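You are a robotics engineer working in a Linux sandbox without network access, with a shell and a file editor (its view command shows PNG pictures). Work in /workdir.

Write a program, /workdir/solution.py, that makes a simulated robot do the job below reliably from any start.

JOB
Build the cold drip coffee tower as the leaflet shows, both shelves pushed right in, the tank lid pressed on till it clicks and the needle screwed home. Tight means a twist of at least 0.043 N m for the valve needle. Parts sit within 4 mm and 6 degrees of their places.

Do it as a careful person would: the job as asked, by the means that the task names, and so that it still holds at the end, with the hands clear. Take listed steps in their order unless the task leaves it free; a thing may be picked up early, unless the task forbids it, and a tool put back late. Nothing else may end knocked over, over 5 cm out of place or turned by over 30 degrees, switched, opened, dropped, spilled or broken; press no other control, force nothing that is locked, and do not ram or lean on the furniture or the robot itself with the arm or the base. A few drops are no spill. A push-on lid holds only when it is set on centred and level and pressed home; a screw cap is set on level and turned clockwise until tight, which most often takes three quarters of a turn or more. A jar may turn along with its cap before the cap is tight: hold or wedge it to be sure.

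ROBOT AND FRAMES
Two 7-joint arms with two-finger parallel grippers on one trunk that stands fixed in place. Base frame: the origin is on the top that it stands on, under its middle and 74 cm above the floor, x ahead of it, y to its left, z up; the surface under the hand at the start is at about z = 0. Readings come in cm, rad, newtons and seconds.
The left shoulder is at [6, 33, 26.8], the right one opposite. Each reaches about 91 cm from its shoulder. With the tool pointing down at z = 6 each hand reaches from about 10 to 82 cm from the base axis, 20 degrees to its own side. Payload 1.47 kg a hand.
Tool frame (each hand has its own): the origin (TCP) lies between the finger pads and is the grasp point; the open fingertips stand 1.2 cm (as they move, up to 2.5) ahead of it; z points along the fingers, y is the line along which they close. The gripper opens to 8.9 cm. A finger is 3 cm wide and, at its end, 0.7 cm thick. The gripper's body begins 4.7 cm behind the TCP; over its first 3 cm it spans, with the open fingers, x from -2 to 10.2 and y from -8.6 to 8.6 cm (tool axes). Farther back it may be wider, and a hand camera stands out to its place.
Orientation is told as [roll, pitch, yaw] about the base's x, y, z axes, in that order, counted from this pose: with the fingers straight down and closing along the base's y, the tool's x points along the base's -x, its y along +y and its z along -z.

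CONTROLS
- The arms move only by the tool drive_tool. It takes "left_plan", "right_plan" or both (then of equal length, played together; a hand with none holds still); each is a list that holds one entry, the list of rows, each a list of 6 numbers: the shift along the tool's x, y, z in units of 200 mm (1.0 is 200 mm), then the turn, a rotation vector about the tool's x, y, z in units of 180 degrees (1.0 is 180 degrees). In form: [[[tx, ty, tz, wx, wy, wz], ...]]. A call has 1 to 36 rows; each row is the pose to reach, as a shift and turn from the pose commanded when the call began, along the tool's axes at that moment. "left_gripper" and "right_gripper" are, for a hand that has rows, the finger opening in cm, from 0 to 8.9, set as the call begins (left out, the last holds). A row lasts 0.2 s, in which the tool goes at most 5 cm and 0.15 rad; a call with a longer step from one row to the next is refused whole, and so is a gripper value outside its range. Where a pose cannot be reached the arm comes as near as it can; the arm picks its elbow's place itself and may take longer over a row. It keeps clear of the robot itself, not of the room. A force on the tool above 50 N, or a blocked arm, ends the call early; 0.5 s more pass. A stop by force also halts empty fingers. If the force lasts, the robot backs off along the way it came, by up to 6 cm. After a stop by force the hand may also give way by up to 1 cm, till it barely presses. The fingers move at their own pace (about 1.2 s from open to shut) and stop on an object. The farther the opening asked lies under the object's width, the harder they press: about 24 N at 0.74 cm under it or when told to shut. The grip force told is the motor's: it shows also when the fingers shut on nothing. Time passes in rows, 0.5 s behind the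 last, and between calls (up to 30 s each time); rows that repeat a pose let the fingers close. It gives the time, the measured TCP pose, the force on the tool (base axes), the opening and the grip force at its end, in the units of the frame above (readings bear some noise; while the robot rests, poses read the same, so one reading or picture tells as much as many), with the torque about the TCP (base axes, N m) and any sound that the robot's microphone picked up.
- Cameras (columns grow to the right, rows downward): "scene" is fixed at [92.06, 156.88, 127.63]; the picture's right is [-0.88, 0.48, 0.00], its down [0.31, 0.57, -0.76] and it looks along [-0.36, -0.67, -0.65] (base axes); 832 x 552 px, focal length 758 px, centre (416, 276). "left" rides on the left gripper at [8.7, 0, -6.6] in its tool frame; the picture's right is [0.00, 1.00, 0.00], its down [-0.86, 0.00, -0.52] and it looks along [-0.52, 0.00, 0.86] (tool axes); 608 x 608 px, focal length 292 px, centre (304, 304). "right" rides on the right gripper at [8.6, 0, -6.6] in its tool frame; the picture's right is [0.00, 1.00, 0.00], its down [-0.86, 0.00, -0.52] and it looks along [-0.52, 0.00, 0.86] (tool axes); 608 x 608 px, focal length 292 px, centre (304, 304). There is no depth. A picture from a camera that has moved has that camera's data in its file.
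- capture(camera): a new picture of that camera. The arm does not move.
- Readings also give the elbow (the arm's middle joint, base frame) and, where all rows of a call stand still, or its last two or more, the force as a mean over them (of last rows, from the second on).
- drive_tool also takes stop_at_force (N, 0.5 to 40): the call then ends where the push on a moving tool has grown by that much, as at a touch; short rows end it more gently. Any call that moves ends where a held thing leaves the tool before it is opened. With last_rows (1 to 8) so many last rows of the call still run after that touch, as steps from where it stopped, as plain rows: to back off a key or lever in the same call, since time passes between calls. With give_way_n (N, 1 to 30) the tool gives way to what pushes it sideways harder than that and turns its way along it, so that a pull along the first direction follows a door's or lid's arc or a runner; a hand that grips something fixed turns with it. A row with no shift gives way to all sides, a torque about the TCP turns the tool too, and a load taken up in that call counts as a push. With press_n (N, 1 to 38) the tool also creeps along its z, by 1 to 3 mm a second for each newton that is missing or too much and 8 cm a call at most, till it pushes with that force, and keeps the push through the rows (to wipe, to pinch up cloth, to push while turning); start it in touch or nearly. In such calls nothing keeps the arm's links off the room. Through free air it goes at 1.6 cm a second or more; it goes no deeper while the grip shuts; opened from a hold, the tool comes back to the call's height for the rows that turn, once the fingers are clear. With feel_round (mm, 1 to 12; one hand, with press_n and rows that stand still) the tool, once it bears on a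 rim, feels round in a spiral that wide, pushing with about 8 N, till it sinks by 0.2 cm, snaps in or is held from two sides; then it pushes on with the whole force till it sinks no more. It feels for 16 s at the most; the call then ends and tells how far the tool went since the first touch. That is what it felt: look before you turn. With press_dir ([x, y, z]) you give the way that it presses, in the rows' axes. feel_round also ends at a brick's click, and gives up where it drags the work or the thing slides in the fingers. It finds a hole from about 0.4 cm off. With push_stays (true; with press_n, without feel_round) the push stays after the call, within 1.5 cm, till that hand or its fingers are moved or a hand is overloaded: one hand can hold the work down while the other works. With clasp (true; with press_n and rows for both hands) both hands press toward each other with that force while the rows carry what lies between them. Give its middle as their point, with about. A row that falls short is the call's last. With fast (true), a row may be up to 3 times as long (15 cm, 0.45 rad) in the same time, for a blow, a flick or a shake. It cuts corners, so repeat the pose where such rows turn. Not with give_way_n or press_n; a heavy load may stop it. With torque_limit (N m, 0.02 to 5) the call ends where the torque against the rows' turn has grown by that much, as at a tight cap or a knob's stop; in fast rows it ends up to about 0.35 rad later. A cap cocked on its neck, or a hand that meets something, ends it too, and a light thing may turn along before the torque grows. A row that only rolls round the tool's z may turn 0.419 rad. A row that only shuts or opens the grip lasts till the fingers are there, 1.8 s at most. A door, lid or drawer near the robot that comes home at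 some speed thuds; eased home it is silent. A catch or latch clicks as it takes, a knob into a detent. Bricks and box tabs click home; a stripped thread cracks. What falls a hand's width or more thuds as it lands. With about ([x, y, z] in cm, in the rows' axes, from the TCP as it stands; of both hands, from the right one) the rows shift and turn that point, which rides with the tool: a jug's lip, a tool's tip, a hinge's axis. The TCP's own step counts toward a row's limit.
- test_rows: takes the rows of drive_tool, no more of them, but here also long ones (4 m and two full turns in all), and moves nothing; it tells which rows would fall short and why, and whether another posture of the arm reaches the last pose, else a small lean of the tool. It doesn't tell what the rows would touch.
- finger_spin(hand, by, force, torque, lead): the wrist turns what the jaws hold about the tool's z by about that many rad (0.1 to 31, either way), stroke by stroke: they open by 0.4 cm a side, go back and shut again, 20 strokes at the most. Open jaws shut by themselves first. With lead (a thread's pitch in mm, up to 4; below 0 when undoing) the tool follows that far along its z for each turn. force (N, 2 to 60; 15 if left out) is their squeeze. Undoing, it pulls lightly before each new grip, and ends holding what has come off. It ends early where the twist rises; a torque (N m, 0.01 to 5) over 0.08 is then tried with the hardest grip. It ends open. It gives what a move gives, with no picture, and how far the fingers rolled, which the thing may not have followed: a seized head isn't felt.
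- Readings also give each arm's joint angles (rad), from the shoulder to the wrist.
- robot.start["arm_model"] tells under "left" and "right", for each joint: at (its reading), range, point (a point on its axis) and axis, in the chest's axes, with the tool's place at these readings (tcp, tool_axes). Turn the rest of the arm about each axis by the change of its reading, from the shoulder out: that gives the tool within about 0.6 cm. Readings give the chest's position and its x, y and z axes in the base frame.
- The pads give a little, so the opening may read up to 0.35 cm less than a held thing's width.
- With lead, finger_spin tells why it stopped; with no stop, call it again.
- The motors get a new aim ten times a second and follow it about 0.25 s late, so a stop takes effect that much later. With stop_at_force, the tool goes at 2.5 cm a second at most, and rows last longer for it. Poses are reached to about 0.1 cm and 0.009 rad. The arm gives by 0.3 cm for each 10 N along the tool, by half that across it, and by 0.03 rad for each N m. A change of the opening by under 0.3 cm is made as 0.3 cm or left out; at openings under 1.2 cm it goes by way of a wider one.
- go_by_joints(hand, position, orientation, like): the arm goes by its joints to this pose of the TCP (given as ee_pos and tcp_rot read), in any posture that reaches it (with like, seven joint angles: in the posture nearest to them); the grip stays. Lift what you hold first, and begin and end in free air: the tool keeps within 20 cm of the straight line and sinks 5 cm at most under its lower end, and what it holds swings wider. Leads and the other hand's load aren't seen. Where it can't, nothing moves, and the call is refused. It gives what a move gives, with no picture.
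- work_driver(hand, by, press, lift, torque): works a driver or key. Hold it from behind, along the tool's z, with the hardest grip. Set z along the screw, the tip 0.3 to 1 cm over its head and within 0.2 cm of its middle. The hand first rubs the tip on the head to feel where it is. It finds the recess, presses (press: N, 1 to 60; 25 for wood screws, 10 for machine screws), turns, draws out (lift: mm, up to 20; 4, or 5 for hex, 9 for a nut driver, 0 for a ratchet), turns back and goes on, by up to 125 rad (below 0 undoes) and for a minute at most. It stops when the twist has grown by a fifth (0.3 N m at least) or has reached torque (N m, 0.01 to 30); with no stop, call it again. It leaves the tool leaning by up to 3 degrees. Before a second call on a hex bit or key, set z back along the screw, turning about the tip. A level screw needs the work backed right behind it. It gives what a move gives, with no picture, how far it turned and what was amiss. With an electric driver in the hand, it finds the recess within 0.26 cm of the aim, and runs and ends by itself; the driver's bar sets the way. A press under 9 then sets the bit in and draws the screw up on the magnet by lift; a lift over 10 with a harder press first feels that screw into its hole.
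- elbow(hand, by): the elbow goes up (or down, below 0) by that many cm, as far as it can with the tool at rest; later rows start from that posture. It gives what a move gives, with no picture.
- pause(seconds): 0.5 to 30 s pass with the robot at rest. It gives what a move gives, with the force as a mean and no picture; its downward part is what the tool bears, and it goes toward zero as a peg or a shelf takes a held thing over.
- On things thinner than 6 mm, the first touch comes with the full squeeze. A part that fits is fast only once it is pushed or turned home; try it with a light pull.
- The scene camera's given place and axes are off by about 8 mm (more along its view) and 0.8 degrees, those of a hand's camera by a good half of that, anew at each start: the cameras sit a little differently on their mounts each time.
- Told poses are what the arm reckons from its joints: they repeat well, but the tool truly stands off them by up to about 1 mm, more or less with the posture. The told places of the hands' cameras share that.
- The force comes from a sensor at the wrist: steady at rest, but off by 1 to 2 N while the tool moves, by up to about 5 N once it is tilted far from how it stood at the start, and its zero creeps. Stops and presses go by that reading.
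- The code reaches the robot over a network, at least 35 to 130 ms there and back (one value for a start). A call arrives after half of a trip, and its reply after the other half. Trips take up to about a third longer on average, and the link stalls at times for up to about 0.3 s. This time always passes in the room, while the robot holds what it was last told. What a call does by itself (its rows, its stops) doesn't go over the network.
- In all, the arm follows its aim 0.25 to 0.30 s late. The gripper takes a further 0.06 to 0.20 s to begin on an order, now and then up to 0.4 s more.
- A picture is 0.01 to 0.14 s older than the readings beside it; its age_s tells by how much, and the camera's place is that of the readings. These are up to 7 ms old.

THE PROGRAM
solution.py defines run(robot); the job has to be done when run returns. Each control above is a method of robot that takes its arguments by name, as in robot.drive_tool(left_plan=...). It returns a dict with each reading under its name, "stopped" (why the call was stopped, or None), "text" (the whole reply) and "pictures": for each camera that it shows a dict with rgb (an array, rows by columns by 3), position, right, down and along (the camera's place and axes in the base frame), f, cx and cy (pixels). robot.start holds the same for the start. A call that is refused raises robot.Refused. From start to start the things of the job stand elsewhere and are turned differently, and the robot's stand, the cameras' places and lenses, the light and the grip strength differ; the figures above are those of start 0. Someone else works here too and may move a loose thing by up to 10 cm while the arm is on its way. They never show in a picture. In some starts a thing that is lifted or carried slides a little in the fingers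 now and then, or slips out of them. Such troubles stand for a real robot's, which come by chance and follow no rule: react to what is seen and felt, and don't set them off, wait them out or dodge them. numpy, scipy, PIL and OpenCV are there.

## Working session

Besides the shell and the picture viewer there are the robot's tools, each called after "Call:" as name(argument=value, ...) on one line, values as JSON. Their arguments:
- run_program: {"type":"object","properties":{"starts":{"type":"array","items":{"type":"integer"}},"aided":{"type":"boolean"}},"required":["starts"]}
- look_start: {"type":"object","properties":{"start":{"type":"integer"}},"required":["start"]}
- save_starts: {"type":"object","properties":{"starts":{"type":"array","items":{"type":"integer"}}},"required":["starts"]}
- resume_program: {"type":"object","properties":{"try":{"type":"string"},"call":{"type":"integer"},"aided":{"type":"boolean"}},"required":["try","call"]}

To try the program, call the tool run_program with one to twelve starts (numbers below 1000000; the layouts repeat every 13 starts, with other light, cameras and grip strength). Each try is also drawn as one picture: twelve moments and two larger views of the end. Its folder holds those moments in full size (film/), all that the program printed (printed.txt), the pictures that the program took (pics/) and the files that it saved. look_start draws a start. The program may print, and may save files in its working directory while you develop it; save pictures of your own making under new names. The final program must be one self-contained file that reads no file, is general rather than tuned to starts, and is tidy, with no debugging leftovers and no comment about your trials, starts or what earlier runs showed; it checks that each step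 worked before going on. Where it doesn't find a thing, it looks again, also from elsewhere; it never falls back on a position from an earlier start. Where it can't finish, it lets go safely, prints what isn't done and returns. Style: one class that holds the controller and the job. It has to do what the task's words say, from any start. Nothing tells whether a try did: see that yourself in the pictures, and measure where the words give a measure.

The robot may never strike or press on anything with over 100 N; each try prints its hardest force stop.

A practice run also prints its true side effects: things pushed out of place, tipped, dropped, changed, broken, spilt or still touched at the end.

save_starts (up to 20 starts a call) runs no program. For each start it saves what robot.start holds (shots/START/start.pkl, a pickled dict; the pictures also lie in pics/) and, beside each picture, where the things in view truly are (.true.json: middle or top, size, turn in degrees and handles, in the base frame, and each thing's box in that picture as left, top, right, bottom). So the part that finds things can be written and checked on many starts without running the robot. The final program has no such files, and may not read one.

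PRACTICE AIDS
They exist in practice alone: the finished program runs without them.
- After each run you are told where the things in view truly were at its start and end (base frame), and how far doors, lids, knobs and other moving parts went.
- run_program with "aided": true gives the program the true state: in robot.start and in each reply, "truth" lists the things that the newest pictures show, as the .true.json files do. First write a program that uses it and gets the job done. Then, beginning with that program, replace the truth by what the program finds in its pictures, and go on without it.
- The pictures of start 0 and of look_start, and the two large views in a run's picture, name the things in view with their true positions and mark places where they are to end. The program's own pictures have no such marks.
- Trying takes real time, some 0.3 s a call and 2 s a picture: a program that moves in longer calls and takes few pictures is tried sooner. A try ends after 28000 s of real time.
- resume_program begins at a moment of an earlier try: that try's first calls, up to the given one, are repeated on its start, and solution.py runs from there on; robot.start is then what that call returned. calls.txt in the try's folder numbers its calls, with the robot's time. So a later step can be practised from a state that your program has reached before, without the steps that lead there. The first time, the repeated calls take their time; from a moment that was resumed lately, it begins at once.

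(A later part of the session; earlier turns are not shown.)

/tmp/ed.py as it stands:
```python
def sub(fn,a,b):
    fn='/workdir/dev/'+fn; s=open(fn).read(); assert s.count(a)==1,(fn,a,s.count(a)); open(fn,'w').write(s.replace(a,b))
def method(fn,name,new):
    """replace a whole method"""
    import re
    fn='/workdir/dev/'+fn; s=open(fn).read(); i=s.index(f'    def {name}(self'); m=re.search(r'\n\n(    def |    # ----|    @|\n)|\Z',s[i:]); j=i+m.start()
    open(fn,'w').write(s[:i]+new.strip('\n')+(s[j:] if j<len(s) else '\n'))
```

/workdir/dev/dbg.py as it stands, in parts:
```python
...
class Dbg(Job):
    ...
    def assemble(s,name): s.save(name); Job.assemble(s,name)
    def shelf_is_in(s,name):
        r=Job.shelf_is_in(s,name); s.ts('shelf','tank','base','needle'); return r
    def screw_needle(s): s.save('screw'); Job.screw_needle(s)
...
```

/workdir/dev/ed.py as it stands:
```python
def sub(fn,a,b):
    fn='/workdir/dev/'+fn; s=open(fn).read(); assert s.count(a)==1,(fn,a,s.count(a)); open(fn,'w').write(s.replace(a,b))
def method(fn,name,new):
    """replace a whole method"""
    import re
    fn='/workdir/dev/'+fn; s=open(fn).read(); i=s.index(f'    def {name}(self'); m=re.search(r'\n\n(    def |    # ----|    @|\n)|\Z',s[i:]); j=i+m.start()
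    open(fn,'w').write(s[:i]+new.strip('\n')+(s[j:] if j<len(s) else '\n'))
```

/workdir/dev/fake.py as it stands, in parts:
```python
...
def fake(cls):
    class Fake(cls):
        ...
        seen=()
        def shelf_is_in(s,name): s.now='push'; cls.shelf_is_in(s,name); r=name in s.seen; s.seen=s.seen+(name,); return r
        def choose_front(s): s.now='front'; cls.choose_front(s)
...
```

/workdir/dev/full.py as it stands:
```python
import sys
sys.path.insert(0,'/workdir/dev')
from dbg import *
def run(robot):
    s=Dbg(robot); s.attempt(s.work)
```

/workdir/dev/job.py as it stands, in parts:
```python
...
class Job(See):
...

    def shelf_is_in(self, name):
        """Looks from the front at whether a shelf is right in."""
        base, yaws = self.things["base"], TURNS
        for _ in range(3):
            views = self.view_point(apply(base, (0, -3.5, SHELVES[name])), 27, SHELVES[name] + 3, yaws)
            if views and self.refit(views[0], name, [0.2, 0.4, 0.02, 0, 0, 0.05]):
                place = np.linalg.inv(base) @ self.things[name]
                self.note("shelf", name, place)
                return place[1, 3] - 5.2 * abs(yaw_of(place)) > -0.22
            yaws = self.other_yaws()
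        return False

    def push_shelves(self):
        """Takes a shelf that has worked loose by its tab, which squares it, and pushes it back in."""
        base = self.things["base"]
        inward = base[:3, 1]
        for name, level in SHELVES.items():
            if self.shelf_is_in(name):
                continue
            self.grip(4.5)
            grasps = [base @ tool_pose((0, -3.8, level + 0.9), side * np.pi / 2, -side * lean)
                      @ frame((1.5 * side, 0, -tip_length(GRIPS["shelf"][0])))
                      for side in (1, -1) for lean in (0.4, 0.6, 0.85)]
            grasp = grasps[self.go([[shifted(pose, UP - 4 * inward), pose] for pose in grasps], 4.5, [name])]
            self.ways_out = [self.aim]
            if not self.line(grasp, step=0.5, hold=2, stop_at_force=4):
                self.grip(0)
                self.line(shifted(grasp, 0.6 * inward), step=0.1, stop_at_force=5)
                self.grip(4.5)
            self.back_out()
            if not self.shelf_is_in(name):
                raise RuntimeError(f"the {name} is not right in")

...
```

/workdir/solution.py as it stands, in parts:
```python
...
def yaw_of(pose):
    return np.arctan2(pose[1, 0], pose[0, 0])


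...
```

View /tmp/m.png

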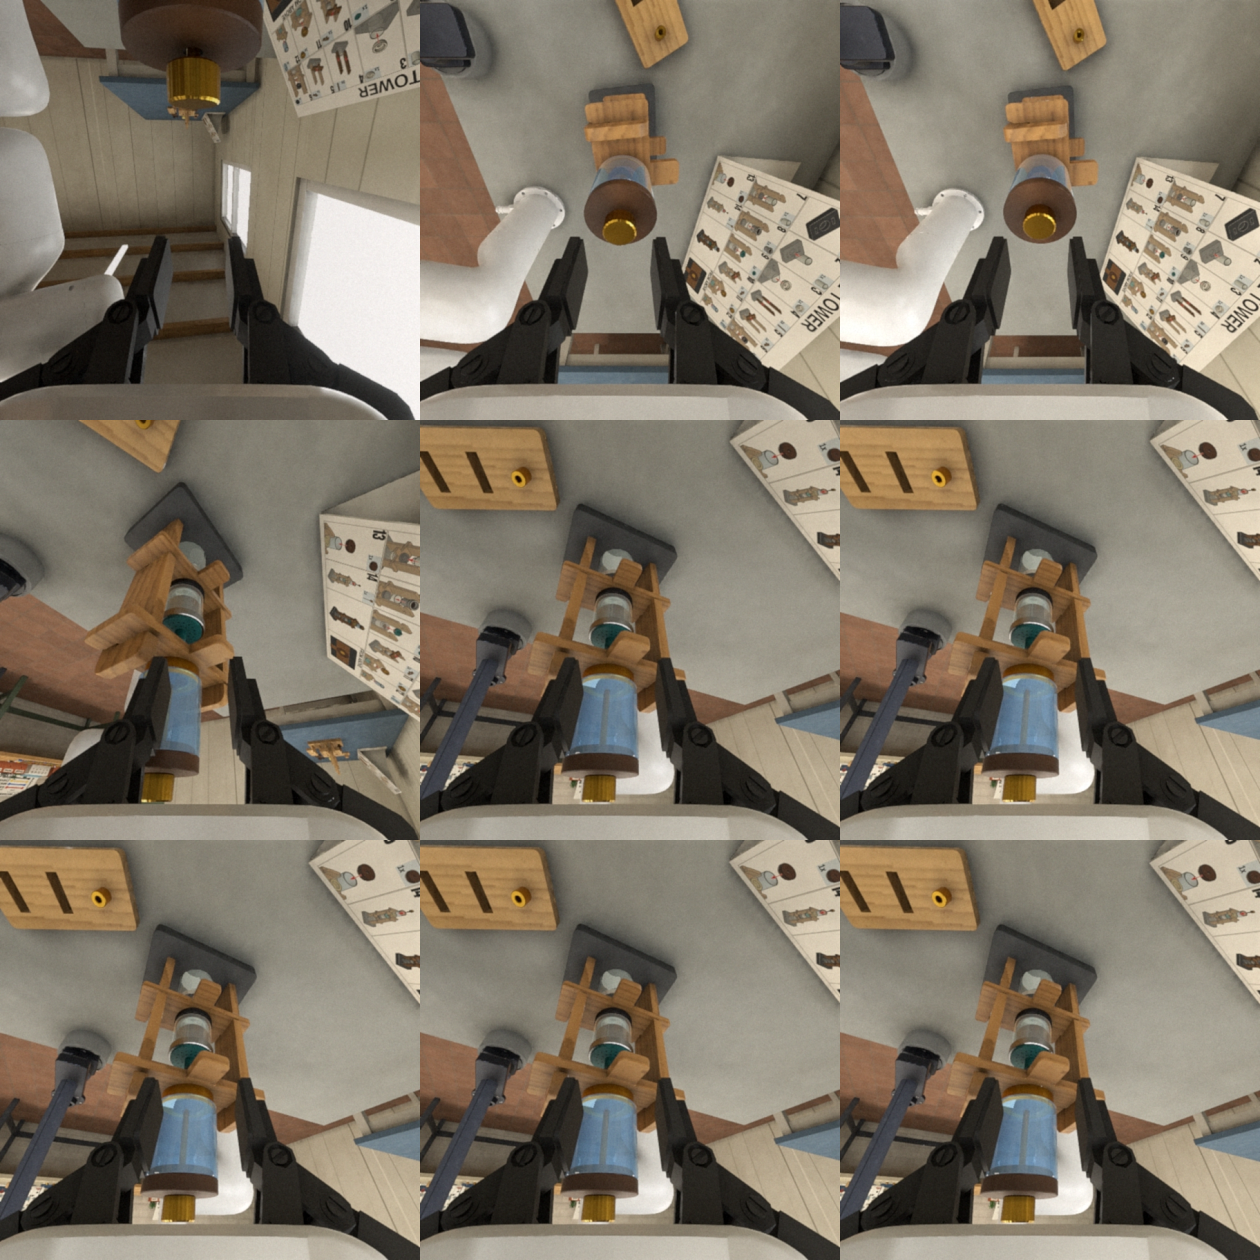

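```bash
cd /workdir; cat dev/ov.py | head -50; for d in runs/059_* runs/062_*; do echo -n "$(basename $d): "; grep -h " shelf \(lower\|upper\) shelf" $d/log.txt | sed 's/ shelf \(.\)[a-z]* shelf/ \1/; s/ t0.0//' | tr '\n' ' '; echo; done
```

```text
"""ov.py run call[:name,name[:zoom]] ... -> /tmp/a.png ; overlays of the program's own belief"""
import sys,glob; sys.path.insert(0,'/workdir/dev')
from offline import *
from job import *
def load(run,call):
    d=sorted(glob.glob(f'/workdir/runs/{int(run):03d}_*'))[0] if '_' not in str(run) else glob.glob(f'/workdir/runs/*{run}')[0]
    p=pickle.load(open(f'{d}/v{int(call):03d}.pkl','rb'))
    if p['rgb'].ndim<3: p['rgb']=cv2.imdecode(p['rgb'],1)
    p['run']=d
    return p
@lru_cache(None)
def tints_of(d):
    s=Job(R()); st=int(d.split('start')[1])%13; s.robot.start=pickle.load(open(f'/workdir/shots/{st}/start.pkl','rb'))
    for f in sorted(glob.glob(d+'/v*.pkl'))[:2]:
        p=load(d.split('/')[-1],f[-7:-4]); del p['run']; setup(p,s)
    return s.table_tints
class R:
    class Refused(Exception): pass
    def __init__(r): r.start=pickle.load(open('/workdir/shots/0/start.pkl','rb'))
    def capture(r,camera):
        p=r.p; T=p['tool']
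        return {'pictures':{camera:p},camera+'_ee_pos':T[:3,3],camera+'_tcp_rot':Rotation.from_matrix(T[:3,:3]@TOOL_DOWN).as_euler('xyz'),camera+'_opening':p['opening'],camera+'_joint angles':p['q']}
def setup(p,s=None):
    s=s or Job(R()); s.robot.p=p
    if p['hand'] not in s.table_tints and 'run' in p: s.table_tints.update(tints_of(p['run']))
    pass; s.hand=p['hand']; s.things=dict(p['things']); s.held=p['held']; s.hold=p['hold']; s.mounts[s.hand]=p['mount']
    return s,s.look()
def crop(s,v,p,items,size=500,pad=14,dots=True):
    pts=[s.project(v,apply(T,s.visible_edges(v,n,T)[:,:3])) for n,T in items]
    allp=np.vstack(pts+[np.zeros((0,2))])
    if len(allp): c=(allp.min(0)+allp.max(0))/2; h=np.ptp(allp,axis=0).max()/2+pad
    else: c=np.array([304,304]); h=304
    z=size/2/h; M=np.array([[z,0,size/2-z*c[0]],[0,z,size/2-z*c[1]]])
    im=cv2.warpAffine(np.ascontiguousarray(p['rgb']),M,(size,size),flags=cv2.INTER_CUBIC)
    if dots:
        for q,col in zip(pts,[(255,0,0),(0,255,0),(255,0,255),(0,255,255)]*4):
            for x,y in q@M[:,:2].T+M[:,2]: cv2.circle(im,(int(round(x*16)),int(round(y*16))),14,col,-1,cv2.LINE_AA,4)
    return im
def sheet(ims,cols=3,fn='/tmp/a.png'):
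    cols=min(cols,len(ims)); ims=ims+[np.zeros_like(ims[0])]*(-len(ims)%cols)
    cv2.imwrite(fn,np.vstack([np.hstack(ims[i:i+cols]) for i in range(0,len(ims),cols)])[...,::-1])
if __name__=='__main__':
    ims=[]
    for a in sys.argv[2:]:
        c,*r=a.split(':'); p=load(sys.argv[1],c); s,v=setup(p); names=r[0].replace('_',' ').split(',') if r else []
        ims.append(crop(s,v,p,[(n,v['tool']@s.hold if n==s.held else s.things[n]) for n in names],dots=len(r)<2))
    sheet(ims)
059_start105: #632 l [0.03 0.04 10.62 y-0.2] #634 u [0.10 0.04 22.17 y-0.5] 
059_start106: #599 l [0.05 -0.10 10.61 y-0.6] #602 u [0.06 0.11 22.18 y-0.3] 
059_start107: #650 l [0.14 -0.03 10.64 y0.0] #652 u [0.13 -0.02 22.18 y-0.2] 
059_start108: #572 l [-0.05 0.06 10.63 y0.1] #574 u [0.01 0.09 22.18 y-0.2] 
059_start109: #565 l [0.07 0.06 10.62 y-0.3] #567 u [-0.09 -0.01 22.16 y-2.5] #576 u [0.01 0.01 22.16 y-0.5] 
059_start111: #594 l [0.03 -0.18 10.60 y1.1] #606 l [0.02 0.08 10.59 y0.1] #608 u [0.08 0.09 22.16 y-0.3] 
059_start112: #545 l [-0.01 -0.01 10.60 y0.1] #547 u [0.03 -0.06 22.17 y-0.2] 
062_start113: #643 l [-0.02 0.03 10.63 y-0.0] #645 u [0.05 0.08 22.17 y-0.3] 
062_start114: #578 l [0.04 0.05 10.65 y-0.2] #580 u [0.01 0.02 22.20 y-0.4] 
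062_start116: #601 l [-0.10 0.06 10.62 y0.0] #603 u [0.00 0.07 22.16 y-0.3] 
062_start117: #642 l [0.03 0.02 10.63 y0.4] #644 u [0.01 0.10 22.15 y-0.2] 
062_start120: #658 l [0.02 0.12 10.65 y0.0] #660 u [0.01 0.12 22.17 y-0.4] 
062_start123: #726 l [-0.06 0.12 10.62 y-0.4] #728 u [-0.06 0.10 22.18 y-0.4] 
062_start128: #614 l [-0.01 0.07 10.62 y-0.4] #616 u [0.03 0.08 22.17 y-0.5] 
```

```bash
cd /workdir; cat > /tmp/e.py <<'EOF'
import sys; sys.path.insert(0,'/workdir/dev')
from ed import *
J='job.py'
sub(J,'''    def shelf_is_in(self, name):
        """Looks from the front at whether a shelf is right in."""
''','''    def shelf_is_in(self, name, play):
        """Looks from the front at whether a shelf stands out by less than `play` at both uprights."""
''')
sub(J,'''abs(yaw_of(place)) > -0.22''','''abs(yaw_of(place)) > -play''')
sub(J,'''            if self.shelf_is_in(name):
''','''            if self.shelf_is_in(name, 0.2):
''')
sub(J,'''            if not self.shelf_is_in(name):
''','''            if not self.shelf_is_in(name, 0.4):
''')
sub('dbg.py','''    def shelf_is_in(s,name):
        r=Job.shelf_is_in(s,name);''','''    def shelf_is_in(s,name,play):
        r=Job.shelf_is_in(s,name,play);''')
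sub('fake.py','''def shelf_is_in(s,name): s.now='push'; cls.shelf_is_in(s,name);''','''def shelf_is_in(s,name,play): s.now='push'; cls.shelf_is_in(s,name,play);''')
EOF
python3 /tmp/e.py; cp dev/full.py solution.py
```

```text
(no output)
```

Call:
run_program(starts=[136,137,138,139,140,141,149], aided=true)

```text
start 136: the program ran to its end; ended at 1257 s after 716 calls; force stops 0; side effects: none; picture: runs/064_start136/film.png
truly, at the start (base frame, cm): slate base middle [22.2, -23.7, 1.3], turned -84.0 degrees; slotted upright middle [28.3, 10.7, 12.8], turned -61.0 degrees; slotted shelf middle [4.4, -18.2, 0.5], turned -86.0 degrees; slotted upright middle [31.0, 5.9, 12.8], turned -61.0 degrees; slotted shelf middle [11.3, 19.2, 0.5], turned -149.0 degrees; coffee carafe middle [4.2, -58.2, 3.6], turned 19.0 degrees; funnel ring middle [38.8, -24.6, 0.9], turned 72.0 degrees; rubber collar middle [18.9, -39.2, 0.9], turned 96.0 degrees; brew glass middle [33.9, -58.9, 3.1], turned 10.0 degrees; coffee basket middle [37.0, -43.9, 2.0], turned 46.0 degrees; shower plate middle [0.0, -46.4, 1.2], turned -73.0 degrees; drip nozzle middle [16.5, -48.1, 1.2], turned 74.0 degrees; water tank middle [21.5, -63.1, 3.6], turned 31.0 degrees; tank lid middle [18.7, -73.5, 0.8], turned 151.0 degrees; valve needle middle [16.1, 4.0, 0.8], turned -83.0 degrees; parts block middle [31.0, 5.9, 2.3], turned -61.0 degrees
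truly, at the end (base frame, cm): slate base middle [28.3, -14.6, 1.3], turned -84.0 degrees; slotted upright middle [28.8, -19.7, 13.2], turned 96.0 degrees; slotted shelf middle [29.9, -14.4, 22.7], turned 95.0 degrees; slotted upright middle [27.8, -9.4, 13.2], turned 96.0 degrees; slotted shelf middle [29.9, -14.4, 11.1], turned 96.0 degrees; funnel ring middle [28.3, -14.6, 8.2], turned 108.0 degrees; water tank middle [28.2, -14.6, 26.8], turned 155.0 degrees; tank lid middle [28.2, -14.6, 30.6], turned 25.0 degrees; valve needle middle [28.2, -14.6, 28.7], turned -180.0 degrees; leaflet middle [56.4, -40.6, 13.3], turned -95.0 degrees
#201 lower shelf: it needs another grip
#245 collar: it needs another grip
#713 The tower is built.
#716 DONE cpu 152 MB 325

start 137: the program ran to its end; ended at 1049 s after 573 calls; force stops 0; side effects: none; picture: runs/064_start137/film.png
truly, at the start (base frame, cm): slate base middle [40.4, 22.4, 1.3], turned 47.0 degrees; slotted upright middle [7.8, 8.4, 12.8], turned 48.0 degrees; slotted shelf middle [43.2, 1.7, 0.5], turned -44.0 degrees; slotted upright middle [11.5, 12.5, 12.8], turned 48.0 degrees; slotted shelf middle [20.4, -10.5, 0.5], turned 111.0 degrees; coffee carafe middle [41.6, 40.8, 3.6], turned 85.0 degrees; funnel ring middle [55.9, 4.9, 0.9], turned -69.0 degrees; rubber collar middle [54.3, 29.7, 0.9], turned 6.0 degrees; brew glass middle [53.9, 15.5, 3.1], turned -81.0 degrees; coffee basket middle [63.1, 12.9, 2.0], turned -34.0 degrees; shower plate middle [64.9, 22.2, 1.2], turned -143.0 degrees; drip nozzle middle [49.3, 52.3, 1.2], turned -149.0 degrees; water tank middle [57.0, 49.2, 3.6], turned 45.0 degrees; tank lid middle [58.1, 39.0, 0.8], turned -38.0 degrees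; valve needle middle [30.5, 34.5, 0.8], turned -70.0 degrees; leaflet middle [28.6, 59.7, 13.3], turned 42.0 degrees
truly, at the end (base frame, cm): slate base middle [40.4, 22.4, 1.3], turned 47.0 degrees; slotted upright middle [36.9, 18.6, 13.2], turned 47.0 degrees; slotted shelf middle [41.6, 21.4, 11.1], turned 47.0 degrees; slotted upright middle [43.9, 26.2, 13.2], turned 47.0 degrees; slotted shelf middle [41.6, 21.4, 22.7], turned 47.0 degrees; coffee carafe middle [40.3, 22.4, 4.4], turned 43.0 degrees; funnel ring middle [40.4, 22.4, 8.2], turned -51.0 degrees; rubber collar middle [40.4, 22.5, 11.7], turned 22.0 degrees; brew glass middle [40.4, 22.6, 14.0], turned -34.0 degrees; coffee basket middle [40.4, 22.6, 16.1], turned -47.0 degrees; shower plate middle [40.4, 22.6, 18.7], turned 24.0 degrees; drip nozzle middle [40.5, 22.5, 23.2], turned 78.0 degrees; water tank middle [40.5, 22.4, 26.8], turned -172.0 degrees; tank lid middle [40.5, 22.5, 30.7], turned 134.0 degrees; valve needle middle [40.5, 22.5, 28.8], turned -56.0 degrees; leaflet middle [28.6, 59.7, 13.3], turned 42.0 degrees
#571 The tower is built.
#573 DONE cpu 102 MB 357

start 138: the program ran to its end; ended at 1015 s after 560 calls; force stops 0; side effects: none; picture: runs/064_start138/film.png
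truly, at the start (base frame, cm): slate base middle [38.4, 19.3, 1.3], turned 42.0 degrees; slotted upright middle [8.7, 7.5, 12.8], turned 10.0 degrees; slotted shelf middle [44.6, -0.9, 0.5], turned -136.0 degrees; slotted upright middle [14.1, 8.4, 12.8], turned 10.0 degrees; slotted shelf middle [28.1, -10.1, 0.5], turned 118.0 degrees; coffee carafe middle [75.9, 27.0, 3.6], turned 174.0 degrees; funnel ring middle [53.3, 15.1, 0.9], turned 168.0 degrees; rubber collar middle [45.6, 47.3, 0.9], turned 12.0 degrees; brew glass middle [62.7, 17.8, 3.1], turned -140.0 degrees; coffee basket middle [63.3, 38.8, 2.0], turned 169.0 degrees; shower plate middle [72.7, 47.2, 1.2], turned 43.0 degrees; drip nozzle middle [63.3, 54.8, 1.2], turned -154.0 degrees; water tank middle [52.7, 36.8, 3.6], turned -149.0 degrees; tank lid middle [82.2, 39.4, 0.8], turned 154.0 degrees; valve needle middle [36.8, 35.4, 0.8], turned -25.0 degrees; leaflet middle [33.8, 58.3, 13.3], turned 44.0 degrees
truly, at the end (base frame, cm): slate base middle [38.3, 19.3, 1.3], turned 42.0 degrees; slotted upright middle [34.5, 15.8, 13.2], turned 42.0 degrees; slotted shelf middle [39.4, 18.1, 22.7], turned 42.0 degrees; slotted upright middle [42.2, 22.8, 13.2], turned 42.0 degrees; slotted shelf middle [39.4, 18.1, 11.1], turned 42.0 degrees; coffee carafe middle [38.3, 19.3, 4.4], turned 157.0 degrees; funnel ring middle [38.4, 19.2, 8.2], turned -150.0 degrees; rubber collar middle [38.2, 19.3, 11.7], turned -126.0 degrees; brew glass middle [38.2, 19.2, 14.0], turned -157.0 degrees; coffee basket middle [38.3, 19.3, 16.1], turned 151.0 degrees; shower plate middle [38.3, 19.3, 18.7], turned 25.0 degrees; drip nozzle middle [38.4, 19.3, 23.2], turned 68.0 degrees; water tank middle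 [38.3, 19.3, 26.8], turned -58.0 degrees; tank lid middle [38.4, 19.4, 30.7], turned 124.0 degrees; valve needle middle [38.4, 19.4, 28.8], turned -25.0 degrees; leaflet middle [33.8, 58.3, 13.3], turned 44.0 degrees
#557 The tower is built.
#560 DONE cpu 104 MB 359

start 139: the program ran to its end; ended at 1106 s after 632 calls; force stops 0; side effects: none; picture: runs/064_start139/film.png
truly, at the start (base frame, cm): slate base middle [35.4, 31.7, 1.3], turned 86.0 degrees; slotted upright middle [29.9, 0.1, 12.8], turned 68.0 degrees; slotted shelf middle [51.7, 27.2, 0.5], turned -102.0 degrees; slotted upright middle [31.9, 5.2, 12.8], turned 68.0 degrees; slotted shelf middle [47.6, -2.1, 0.5], turned 94.0 degrees; coffee carafe middle [28.1, 63.1, 3.6], turned -144.0 degrees; funnel ring middle [18.0, 34.9, 0.9], turned 54.0 degrees; rubber collar middle [40.9, 51.3, 0.9], turned 116.0 degrees; brew glass middle [32.5, 51.4, 3.1], turned 6.0 degrees; coffee basket middle [16.7, 23.9, 2.0], turned 84.0 degrees; shower plate middle [51.3, 62.4, 1.2], turned 172.0 degrees; drip nozzle middle [50.2, 50.8, 1.2], turned -138.0 degrees; water tank middle [26.4, 75.0, 3.6], turned 30.0 degrees; tank lid middle [52.7, 74.3, 0.8], turned -134.0 degrees; valve needle middle [11.1, 11.0, 0.8], turned -65.0 degrees; parts block middle [31.9, 5.2, 2.3], turned 68.0 degrees
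truly, at the end (base frame, cm): slate base middle [35.4, 31.7, 1.3], turned 86.0 degrees; slotted upright middle [35.0, 26.6, 13.2], turned 86.0 degrees; slotted shelf middle [37.0, 31.7, 11.1], turned 86.0 degrees; slotted upright middle [35.8, 37.0, 13.2], turned 85.0 degrees; slotted shelf middle [37.0, 31.7, 22.7], turned 85.0 degrees; coffee carafe middle [35.4, 31.8, 4.4], turned 152.0 degrees; funnel ring middle [35.5, 31.8, 8.2], turned 170.0 degrees; rubber collar middle [35.4, 31.8, 11.7], turned -159.0 degrees; brew glass middle [35.3, 31.8, 14.0], turned -59.0 degrees; coffee basket middle [35.3, 31.9, 16.1], turned 170.0 degrees; shower plate middle [35.2, 31.9, 18.7], turned -72.0 degrees; drip nozzle middle [35.4, 31.8, 23.2], turned -83.0 degrees; water tank middle [35.4, 31.9, 26.8], turned 16.0 degrees; tank lid middle [35.4, 31.9, 30.6], turned -61.0 degrees; valve needle middle [35.4, 31.9, 28.7], turned 135.0 degrees; leaflet middle [4.8, 66.0, 13.3], turned 93.0 degrees
#100 !! drive_tool left hand out of reach, approached as far as the arm can: row 1 (row 1: the arm would meet the robot's body; short by 0.9 cm and 0.0 rad)
#100 ring: the tool fell short of its pose 
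#630 The tower is built.
#632 DONE cpu 113 MB 360

start 140: the program ran to its end; ended at 1079 s after 602 calls; force stops 0; side effects: none; picture: runs/064_start140/film.png
truly, at the start (base frame, cm): slate base middle [30.2, 25.6, 1.3], turned 163.0 degrees; slotted upright middle [20.9, -2.8, 12.8], turned 71.0 degrees; slotted shelf middle [54.2, 7.5, 0.5], turned 108.0 degrees; slotted upright middle [22.7, 2.4, 12.8], turned 71.0 degrees; slotted shelf middle [39.8, -11.2, 0.5], turned -159.0 degrees; coffee carafe middle [36.0, 41.5, 3.6], turned 146.0 degrees; funnel ring middle [40.8, 6.1, 0.9], turned 56.0 degrees; rubber collar middle [56.2, 24.7, 0.9], turned -144.0 degrees; brew glass middle [25.3, 56.2, 3.1], turned 130.0 degrees; coffee basket middle [49.8, 39.8, 2.0], turned -130.0 degrees; shower plate middle [27.0, 66.9, 1.2], turned 50.0 degrees; drip nozzle middle [41.1, 52.1, 1.2], turned 157.0 degrees; water tank middle [36.3, 64.3, 3.6], turned 109.0 degrees; tank lid middle [53.2, 55.4, 0.8], turned 116.0 degrees; valve needle middle [44.1, 24.5, 0.8], turned -35.0 degrees; leaflet middle [2.0, 62.1, 13.3], turned 87.0 degrees
truly, at the end (base frame, cm): slate base middle [31.8, 21.0, 1.3], turned 164.0 degrees; slotted upright middle [26.7, 22.6, 13.2], turned -16.0 degrees; slotted shelf middle [31.3, 19.6, 11.1], turned -16.0 degrees; slotted upright middle [36.7, 19.6, 13.2], turned -16.0 degrees; slotted shelf middle [31.2, 19.6, 22.7], turned -17.0 degrees; coffee carafe middle [31.8, 21.0, 4.4], turned 99.0 degrees; funnel ring middle [31.7, 21.0, 8.2], turned 71.0 degrees; rubber collar middle [31.7, 21.2, 11.7], turned 84.0 degrees; brew glass middle [31.6, 21.2, 14.0], turned 24.0 degrees; coffee basket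 middle [31.6, 21.2, 16.1], turned 154.0 degrees; shower plate middle [31.6, 21.3, 18.7], turned -86.0 degrees; drip nozzle middle [31.8, 21.1, 23.2], turned -9.0 degrees; water tank middle [31.8, 21.2, 26.8], turned -138.0 degrees; tank lid middle [31.8, 21.2, 30.7], turned -103.0 degrees; valve needle middle [31.8, 21.2, 28.8], turned -177.0 degrees; leaflet middle [2.0, 62.1, 13.3], turned 87.0 degrees
#599 The tower is built.
#602 DONE cpu 99 MB 312

start 141: the program ran to its end; ended at 1033 s after 582 calls; force stops 0; side effects: none; picture: runs/064_start141/film.png
truly, at the start (base frame, cm): slate base middle [42.8, 25.9, 1.3], turned 28.0 degrees; slotted upright middle [21.1, 6.5, 12.8], turned 53.0 degrees; slotted shelf middle [46.0, 5.6, 0.5], turned 55.0 degrees; slotted upright middle [24.5, 10.9, 12.8], turned 53.0 degrees; slotted shelf middle [32.1, -6.4, 0.5], turned -58.0 degrees; coffee carafe middle [43.5, 54.7, 3.6], turned -103.0 degrees; funnel ring middle [55.9, 17.2, 0.9], turned 85.0 degrees; rubber collar middle [64.1, 29.1, 0.9], turned -46.0 degrees; brew glass middle [34.0, 40.6, 3.1], turned -137.0 degrees; coffee basket middle [47.4, 45.0, 2.0], turned 146.0 degrees; shower plate middle [55.4, 36.5, 1.2], turned 31.0 degrees; drip nozzle middle [58.5, 47.4, 1.2], turned -81.0 degrees; water tank middle [69.7, 57.6, 3.6], turned -50.0 degrees; tank lid middle [75.6, 52.5, 0.8], turned 133.0 degrees; valve needle middle [28.0, 35.4, 0.8], turned 77.0 degrees; leaflet middle [24.4, 65.1, 13.3], turned 55.0 degrees
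truly, at the end (base frame, cm): slate base middle [42.8, 25.9, 1.3], turned 28.0 degrees; slotted upright middle [38.2, 23.5, 13.2], turned 28.0 degrees; slotted shelf middle [43.5, 24.5, 11.1], turned 28.0 degrees; slotted upright middle [47.3, 28.4, 13.2], turned 28.0 degrees; slotted shelf middle [43.5, 24.5, 22.7], turned 28.0 degrees; coffee carafe middle [42.8, 25.9, 4.4], turned -166.0 degrees; funnel ring middle [42.7, 25.9, 8.2], turned 84.0 degrees; rubber collar middle [42.7, 25.9, 11.7], turned -137.0 degrees; brew glass middle [42.8, 25.9, 14.0], turned 131.0 degrees; coffee basket middle [42.8, 25.8, 16.1], turned 113.0 degrees; shower plate middle [42.8, 25.8, 18.7], turned -32.0 degrees; drip nozzle middle [42.8, 26.0, 23.2], turned 156.0 degrees; water tank middle [42.8, 26.0, 26.8], turned 110.0 degrees; tank lid middle [42.8, 26.0, 30.7], turned -97.0 degrees; valve needle middle [42.8, 26.0, 28.8], turned -71.0 degrees; leaflet middle [24.4, 65.1, 13.3], turned 55.0 degrees
#580 The tower is built.
#582 DONE cpu 122 MB 356

start 149: the program ran to its end; ended at 1484 s after 851 calls; force stops 0; side effects: none; picture: runs/064_start149/film.png
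truly, at the start (base frame, cm): slate base middle [22.2, -23.7, 1.3], turned -84.0 degrees; slotted upright middle [28.3, 10.7, 12.8], turned -61.0 degrees; slotted shelf middle [4.4, -18.2, 0.5], turned -86.0 degrees; slotted upright middle [31.0, 5.9, 12.8], turned -61.0 degrees; slotted shelf middle [11.3, 19.2, 0.5], turned -149.0 degrees; coffee carafe middle [4.1, -58.2, 3.6], turned 19.0 degrees; funnel ring middle [38.8, -24.6, 0.9], turned 72.0 degrees; rubber collar middle [18.8, -39.2, 0.9], turned 96.0 degrees; brew glass middle [33.8, -58.9, 3.1], turned 10.0 degrees; coffee basket middle [37.0, -44.0, 2.0], turned 46.0 degrees; shower plate middle [0.0, -46.4, 1.2], turned -73.0 degrees; drip nozzle middle [16.5, -48.1, 1.2], turned 74.0 degrees; water tank middle [21.5, -63.1, 3.6], turned 31.0 degrees; tank lid middle [18.7, -73.5, 0.8], turned 151.0 degrees; valve needle middle [16.1, 4.0, 0.8], turned -83.0 degrees; parts block middle [31.0, 5.9, 2.3], turned -61.0 degrees
truly, at the end (base frame, cm): slate base middle [28.0, -14.8, 1.3], turned -84.0 degrees; slotted upright middle [28.5, -19.9, 13.2], turned 96.0 degrees; slotted shelf middle [29.5, -14.6, 11.1], turned 96.0 degrees; slotted upright middle [27.4, -9.6, 13.2], turned 96.0 degrees; slotted shelf middle [29.6, -14.6, 22.7], turned 95.0 degrees; coffee carafe middle [28.0, -14.7, 4.4], turned -156.0 degrees; funnel ring middle [28.0, -14.7, 8.2], turned 106.0 degrees; drip nozzle middle [28.0, -14.7, 23.2], turned -103.0 degrees; water tank middle [28.1, -14.8, 26.8], turned -32.0 degrees; tank lid middle [28.0, -14.7, 30.7], turned 25.0 degrees; valve needle middle [28.0, -14.7, 28.8], turned -171.0 degrees; leaflet middle [56.4, -40.7, 13.3], turned -95.0 degrees
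#122 carafe: it does not go in
#243 LOST lower shelf [5.94 -18.25 2.94 y-87.9 t0.0]
#244 CALL drive_tool it slipped out of the fingers
#244 lower shelf: it slipped out of the fingers
#325 collar: it needs another grip
#355 LOST collar [38.64 -32.04 8.41 y0.0 t0.2]
#356 CALL drive_tool it slipped out of the fingers
#356 collar: it slipped out of the fingers
#556 upper shelf: it needs another grip
#846 The tower is built.
#849 DONE cpu 180 MB 337
```

```bash
cd /workdir; tail -16 runs/064_start136/log.txt | cut -c1-260; for d in runs/064_*; do echo -n "$(basename $d): "; grep -h " shelf \(lower\|upper\) shelf" $d/log.txt | sed 's/ shelf \(.\)[a-z]* shelf/ \1/; s/ t0.0//' | tr '\n' ' '; echo; done; grep -B22 -A14 "carafe: it does not" runs/064_start149/log.txt | cut -c1-200
```

```text
#685 stroke False [-0.1   0.23  0.  ] [ 0.61 -0.97  6.  ] 0.02
#689 stroke False [-0.08  0.2   0.  ] [ 0.07 -0.31  5.8 ] 0.02
#693 stroke False [-0.07  0.21  0.  ] [-0.37  0.34  6.2 ] 0.02
#697 stroke False [-0.09  0.24  0.  ] [-0.22 -1.18  5.8 ] 0.04
#701 stroke True [-0.1  0.2  0. ] [-0.68  1.27 12.2 ] 0.07
#705 stroke True [-0.12  0.26  0.  ] [-0.04  0.61 13.6 ] 0.08
#707 refit lid 0.61 [-0.08  0.04 -0.  ] [28.13 -14.53 29.91 y125.7 t0.0]
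#707 refit needle 0.65 [-0.02  0.03 -0.08] [28.11 -14.50 24.42 y95.5 t0.0]
#711 refit lower shelf 0.81 [ 0.04  0.04 -0.  ] [28.27 -14.54 10.63 y95.6 t0.0]
#711 shelf lower shelf [0.04 0.10 10.63 y-0.2 t0.0]
#711    TRUE base [28.3, -14.6] z[0.0, 2.6] y-84.0 t0 | shelf [29.9, -14.4] z[22.2, 23.2] y95.0 t0 | shelf [29.9, -14.4] z[10.6, 11.6] y96.0 t0 | tank [28.2, -14.6] z[23.3, 30.4] y155.0 t0 | needle [28.2, -14.6] z[24.4, 32.9] y-180.0 t0
#713 refit upper shelf 0.76 [ 0.02  0.07 -0.  ] [28.29 -14.52 22.20 y95.4 t0.0]
#713 shelf upper shelf [0.05 0.07 22.20 y-0.3 t0.0]
#713    TRUE base [28.3, -14.6] z[0.0, 2.6] y-84.0 t0 | shelf [29.9, -14.4] z[22.2, 23.2] y95.0 t0 | shelf [29.9, -14.4] z[10.6, 11.6] y96.0 t0 | tank [28.2, -14.6] z[23.3, 30.4] y155.0 t0 | needle [28.2, -14.6] z[24.4, 32.9] y-180.0 t0
#713 The tower is built.
#716 DONE cpu 152 MB 325
064_start136: #711 l [0.04 0.10 10.63 y-0.2] #713 u [0.05 0.07 22.20 y-0.3] 
064_start137: #569 l [0.09 -0.00 10.62 y0.0] #571 u [0.12 0.04 22.15 y-0.1] 
064_start138: #555 l [-0.07 0.09 10.63 y0.0] #557 u [-0.02 0.09 22.16 y-0.3] 
064_start139: #628 l [0.01 0.04 10.64 y-0.2] #630 u [0.09 0.03 22.18 y-0.8] 
064_start140: #597 l [-0.14 0.09 10.61 y-0.2] #599 u [-0.12 0.10 22.18 y-0.4] 
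064_start141: #578 l [0.07 0.01 10.60 y-0.6] #580 u [0.11 0.01 22.15 y-1.2] 
064_start149: #844 l [0.06 0.18 10.61 y-0.2] #846 u [0.07 0.07 22.20 y-1.1] 
#60 drag 1.00 0.42 [-6.1 -2.9 -0.5] False
#63 refit base 0.94 [-0.13  0.06  0.  ] [27.86 -14.86 0.00 y96.2 t0.0]
#77 search base 0.61 [27.97 -14.87 0.00 y-83.7 t0.0]
#77 calibrated 0.94 [27.96 -14.80 0.00 y-85.4 t0.0] [ 8.46 -0.25 -7.25]
#77 SAVED carafe 144.20
#84 refit carafe 0.88 [-0.05 -0.06  0.  ] [4.23 -58.21 0.00 y0.0 t0.0]
#87 refit carafe 0.70 [-0.06 -0.    0.  ] [4.16 -58.21 0.00 y0.0 t0.0]
#88 grip carafe 5.68 27.1 [0.14 0.06 0.02]
#96    TRUE carafe [31.3, -19.7] z[5.0, 12.3] y-156.0 t1
#96 hold carafe 0.36 [ 0.25 -0.01  0.  ] [0.17 0.01 0.  ]
#96 hold carafe 0.66 [ 0.18 -0.02  0.36] [0.19 0.14 0.  ]
#96 hold carafe 0.76 [ 0.11 -0.02  0.52] [ 0.14  0.46 -0.  ]
#96 hold carafe 0.77 [ 0.11 -0.02  0.53] [ 0.14  0.47 -0.  ]
#96    belief [31.26 -19.66 5.10 y-175.4 t0.5]
#96 refit base 0.97 [0.1  0.11 0.  ] [28.06 -14.69 0.00 y94.6 t0.0]
#103 lowered (0, 0) 1.73 [ 0.2 -0.1 -0.6]
#106 lowered (1, 0) 1.79 [-0.3 -0.4 -0.1]
#109 lowered (-1, 0) 1.70 [-0.6  0.  -0.5]
#112 lowered (0, 1) 1.53 [ 0.   0.3 -1.2]
#115 lowered (0, -1) 1.78 [-0.1  0.   0.2]
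#118 lowered (2, 0) 1.78 [ 0.2 -0.1  0.3]
#121 lowered (-2, 0) 1.80 [-0.1  0.  -0.1]
#122 carafe: it does not go in
#126    TRUE carafe [31.5, -19.6] z[5.5, 12.8] y-156.0 t1
#126 hold carafe 0.77 [-0.01 -0.   -0.  ] [-0.07 -0.01 -0.  ]
#126 hold carafe 0.76 [ 0.01 -0.01 -0.01] [-0.12 -0.11 -0.  ]
#126 hold carafe 0.75 [ 0.01 -0.01 -0.01] [-0.11 -0.12 -0.  ]
#126 hold carafe 0.30 [ 0.03 -0.01  1.29] [-0.08 -0.09 -0.  ]
#126    belief [31.41 -19.54 5.58 y-175.5 t0.2]
#126 refit base 0.97 [-0.02 -0.    0.  ] [28.04 -14.69 0.00 y94.6 t0.0]
#133 lowered (0, 0) 1.69 [ 0.2 -0.1  0. ]
#136 lowered (1, 0) 1.76 [0.1 0.1 0.4]
#139 lowered (-1, 0) 1.70 [ 0.1  0.4 -0.9]
#142 lowered (0, 1) 0.00 [0.3 0.6 0.3]
#146 refit carafe 0.91 [-0.02  0.03  0.04] [28.02 -14.66 0.86 y-175.3 t0.0]
#146    TRUE carafe [28.0, -14.8] z[0.8, 8.0] y-156.0 t0
#146 SAVED ring 249.60
```

```bash
cd /workdir; cat > /tmp/cal.py <<'EOF'
import glob,re,sys,pickle,numpy as np
for d in sorted(glob.glob('/workdir/runs/0[56]*/log.txt')):
    t=open(d).read()
    c=re.findall(r'calibrated (\S+) \[(\S+) (\S+) \S+ y(\S+) t0.0\] \[(.*?)\]',t); tr=re.findall(r'TRUE base \[(\S+), (\S+)\] z\S+ \S+ y(\S+)',t)
    if not tr or not c: continue
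    x,y,yaw=map(float,tr[0]); cc=c[-1]
    print(d.split('/')[-2],int(d.split('start')[1].split('/')[0])%13,'drag' if 'drag' in t else '    ',f"dx {float(cc[1])-x:5.2f} dy {float(cc[2])-y:5.2f} dyaw {(float(cc[3])-yaw+90)%180-90:5.1f}",' | '.join(k[4] for k in c))
EOF
python3 /tmp/cal.py
```

```text
051_start68 3 drag dx  0.05 dy -0.01 dyaw   0.3  8.5  -0.36 -6.57 |  8.34 -0.26 -6.69
051_start69 4      dx  0.01 dy -0.10 dyaw   0.0  8.03  0.11 -6.18 |  7.98  0.06 -6.18
051_start71 6 drag dx  5.54 dy  9.34 dyaw  -0.3  9.13 -0.53 -7.33 |  8.65 -0.2  -6.78
051_start72 7      dx -0.03 dy -0.02 dyaw   0.3  8.57 -0.31 -6.57 |  8.62 -0.16 -6.63
051_start73 8      dx -0.04 dy -0.06 dyaw   0.3  8.63  0.18 -6.88 |  8.63  0.3  -6.88
051_start75 10 drag dx -0.06 dy  0.02 dyaw   0.4  8.41 -0.35 -6.61 |  8.56 -0.41 -6.48
051_start76 11      dx  0.02 dy -0.01 dyaw   0.4  8.26 -0.08 -6.17 |  8.26 -0.01 -6.21
051_start77 12      dx  0.00 dy -0.02 dyaw   0.4  8.89  0.23 -7.07 |  8.85  0.27 -7.08
051_start78 0 drag dx -0.04 dy  0.02 dyaw   0.2  9.01 -0.02 -6.72 |  8.99 -0.06 -6.77
051_start79 1 drag dx  4.30 dy  1.32 dyaw   0.4  8.07  0.3  -6.35 |  8.14  0.22 -6.27
053_start68 3 drag dx -0.04 dy -0.03 dyaw  -0.5  8.42 -0.2  -6.62 |  8.42 -0.17 -6.67
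053_start74 9      dx  0.02 dy  0.05 dyaw  -0.2  7.97  0.09 -6.23 |  8.01  0.15 -6.22
053_start80 2      dx  0.02 dy  0.01 dyaw   0.0  8.5   0.7  -6.12 |  8.43  0.6  -6.17
053_start81 3 drag dx -0.03 dy -0.06 dyaw  -0.1  8.5  -0.27 -6.26 |  8.53 -0.31 -6.29
053_start82 4      dx -0.01 dy -0.01 dyaw   0.1  8.89 -0.28 -7.21 |  8.8  -0.1  -7.28
053_start83 5      dx -0.03 dy  0.02 dyaw   0.0  8.73 -0.2  -6.21 |  8.39 -0.24 -6.4 
053_start85 7      dx  0.01 dy -0.05 dyaw   0.3  9.14  0.34 -6.73 |  9.05  0.34 -6.75
053_start87 9      dx  0.03 dy  0.06 dyaw  -0.1  7.89  0.24 -5.4  |  7.85  0.23 -5.45
053_start88 10 drag dx -0.04 dy  0.07 dyaw  -0.2  8.71  0.06 -6.44 |  8.58  0.29 -6.64
055_start70 5      dx -0.02 dy  0.04 dyaw   0.1  8.4   0.31 -6.56 |  8.41  0.44 -6.55
055_start84 6 drag dx -0.06 dy  0.00 dyaw  -0.1  8.56 -0.31 -6.32 |  8.41 -0.17 -6.31
055_start93 2      dx  0.03 dy  0.03 dyaw   0.1  9.2  -0.47 -6.79 |  9.24 -0.31 -6.78
057_start104 0 drag dx  3.03 dy  1.64 dyaw  -0.2  8.54  0.37 -6.67 |  8.31  0.33 -6.71
059_start105 1 drag dx -0.04 dy  0.01 dyaw   0.3  9.74 -0.28 -6.58 |  9.49 -0.25 -6.68
059_start106 2      dx  0.01 dy  0.01 dyaw   0.0  8.68 -0.09 -6.55 |  8.66 -0.04 -6.57
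059_start107 3 drag dx  0.10 dy -0.08 dyaw  -0.5  8.79 -0.32 -6.83 |  8.77 -0.2  -6.61
059_start108 4      dx  0.11 dy  0.03 dyaw   0.2  8.25 -0.46 -6.6  |  8.25 -0.38 -6.59
059_start109 5      dx  0.01 dy  0.07 dyaw   0.1  8.52 -0.05 -6.93 |  8.68 -0.09 -6.8 
059_start111 7      dx  0.02 dy -0.03 dyaw   0.3  8.15 -0.08 -6.7  |  8.08 -0.09 -6.75
059_start112 8      dx -0.10 dy -0.04 dyaw   0.2  8.6   0.46 -6.41 |  8.47  0.48 -6.54
062_start113 9      dx  0.05 dy  0.05 dyaw  -0.2  9.09  0.25 -7.44 |  8.94  0.2  -7.51
062_start114 10 drag dx  0.02 dy -0.11 dyaw   0.3  8.42  0.17 -6.53 |  8.46  0.03 -6.39
062_start116 12      dx  0.01 dy -0.03 dyaw   0.4  8.87  0.28 -6.68 |  8.73  0.34 -6.71
062_start117 0 drag dx  8.68 dy  0.25 dyaw  -0.1  8.83  0.54 -7.59 |  9.08  0.36 -7.42
062_start120 3 drag dx 17.94 dy  5.95 dyaw  -0.2  7.93  0.06 -6.22 |  8.02  0.13 -6.22
062_start123 6 drag dx  0.09 dy  0.01 dyaw  -0.4  9.66  0.08 -7.06 |  9.39 -0.03 -7.18
062_start128 11      dx  0.07 dy -0.01 dyaw   0.3  9.17 -0.49 -7.22 |  9.22 -0.53 -7.21
064_start136 6 drag dx  0.01 dy  0.03 dyaw  -0.3  8.97  0.74 -6.67 |  8.89  0.63 -6.72
064_start137 7      dx  0.01 dy  0.02 dyaw   0.4  9.   -0.13 -7.39 |  8.89 -0.22 -7.42
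064_start138 8      dx  0.06 dy -0.01 dyaw   0.3  8.52  0.   -6.54 |  8.45  0.23 -6.63
064_start139 9      dx  0.11 dy  0.10 dyaw  -0.1  8.47  0.15 -6.71 |  8.31  0.35 -6.76
064_start140 10 drag dx -0.07 dy  0.05 dyaw  -0.3  8.5  -0.19 -6.69 |  8.64 -0.04 -6.87
064_start141 11      dx -0.05 dy -0.10 dyaw   0.3  8.4  -0.2  -6.49 |  8.5   0.01 -6.4 
064_start149 6 drag dx -0.04 dy  0.00 dyaw  -1.4  8.41 -0.6  -7.18 |  8.46 -0.25 -7.25
```

```bash
cd /workdir; ls dev; wc -l dev/core.py dev/see.py dev/job.py; grep -n "def push_shelves" -A70 dev/job.py
```

```text
__pycache__
all.sh
build.py
built_046.py
built_063.py
cal.py
core.py
dbg.py
drop.py
ed.py
exp.py
fake.py
fallen.py
fitdev.py
full.py
holds.py
job.py
k.py
k2.py
layouts.pkl
leaf.py
lib.py
mont.py
mounts011.pkl
offline.py
ortho.py
ov.py
see.py
slip.py
st_at_needle.pkl
st_at_needle031.pkl
st_basket.pkl
st_basket_held.pkl
st_carafe.pkl
st_collar.pkl
st_collar_held.pkl
st_firstupright.pkl
st_firstupright_held.pkl
st_glass.pkl
st_glass_held.pkl
st_lid.pkl
st_lid028.pkl
st_lid_held.pkl
st_lowershelf.pkl
st_lowershelf_held.pkl
st_needle_held.pkl
st_needle_held029.pkl
st_needle_in.pkl
st_needle_in030.pkl
st_nozzle.pkl
st_nozzle_held.pkl
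st_plate.pkl
st_plate023.pkl
st_plate_held.pkl
st_pressed.pkl
st_ring.pkl
st_ring_held.pkl
st_secondupright.pkl
st_secondupright_held.pkl
st_survey.pkl
st_survey1.pkl
st_tank.pkl
st_tank_held.pkl
st_uppershelf.pkl
st_uppershelf_held.pkl
surv.py
sv.py
tip.py
up.py
  435 dev/core.py
  442 dev/see.py
  916 dev/job.py
 1793 total
822:    def push_shelves(self):
823-        """Takes a shelf that has worked loose by its tab, which squares it, and pushes it back in."""
824-        base = self.things["base"]
825-        inward = base[:3, 1]
826-        for name, level in SHELVES.items():
827-            if self.shelf_is_in(name, 0.2):
828-                continue
829-            self.grip(4.5)
830-            grasps = [base @ tool_pose((0, -3.8, level + 0.9), side * np.pi / 2, -side * lean)
831-                      @ frame((1.5 * side, 0, -tip_length(GRIPS["shelf"][0])))
832-                      for side in (1, -1) for lean in (0.4, 0.6, 0.85)]
833-            grasp = grasps[self.go([[shifted(pose, UP - 4 * inward), pose] for pose in grasps], 4.5, [name])]
834-            self.ways_out = [self.aim]
835-            if not self.line(grasp, step=0.5, hold=2, stop_at_force=4):
836-                self.grip(0)
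837-                self.line(shifted(grasp, 0.6 * inward), step=0.1, stop_at_force=5)
838-                self.grip(4.5)
839-            self.back_out()
840-            if not self.shelf_is_in(name, 0.4):
841-                raise RuntimeError(f"the {name} is not right in")
842-
843-    def assemble(self, name):
844-        """Takes a part to its place; after a mishap it looks again, takes a new grip or seeks the part."""
845-        for attempt in range(9):
846-            try:
847-                if name in self.astray:
848-                    self.hunt(name, self.astray[name])
849-                if not self.is_placed(name):
850-                    if not self.held:
851-                        self.pick(name)
852-                    if self.lay is not None and name in SEATS:
853-                        self.set_down(self.hand)
854-                        continue
855-                    (self.stack if name in SEATS else self.plant if name in UPRIGHTS else self.slide)(name)
856-                self.check_seat(name)
857-                self.built.append(name)
858-                return
859-            except RuntimeError as trouble:
860-                print(f"{name}: {trouble}")
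861-                hopeless = isinstance(trouble, OutOfReach) and (self.held is None or name not in UPRIGHTS)
862-            try:
863-                self.back_out()
864-                if self.held and (hopeless or attempt % 2):
865-                    self.set_down(self.hand)
866-                elif not self.held and hopeless and attempt % 2 and name in self.things:
867-                    self.fetch(name)
868-            except RuntimeError as trouble:
869-                print(f"{name}: {trouble}")
870-        raise RuntimeError(f"the {name} is not in its place")
871-
872-    def persist(self, subject, step):
873-        """Does a step, anew after a mishap."""
874-        for _ in range(3):
875-            try:
876-                for name, last in list(self.astray.items()):
877-                    self.hunt(name, last)
878-                return step()
879-            except RuntimeError as trouble:
880-                print(f"{subject}: {trouble}")
881-            self.back_out()
882-            if self.held:
883-                self.set_down(self.hand)
884-        raise RuntimeError(f"the work on the {subject} failed")
885-
886-    def build(self):
887-        views = self.survey()
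888-        for _ in range(3):
889-            if not self.persist("base", self.make_room):
890-                break
891-            views = []
892-        self.measure_base(views)
```

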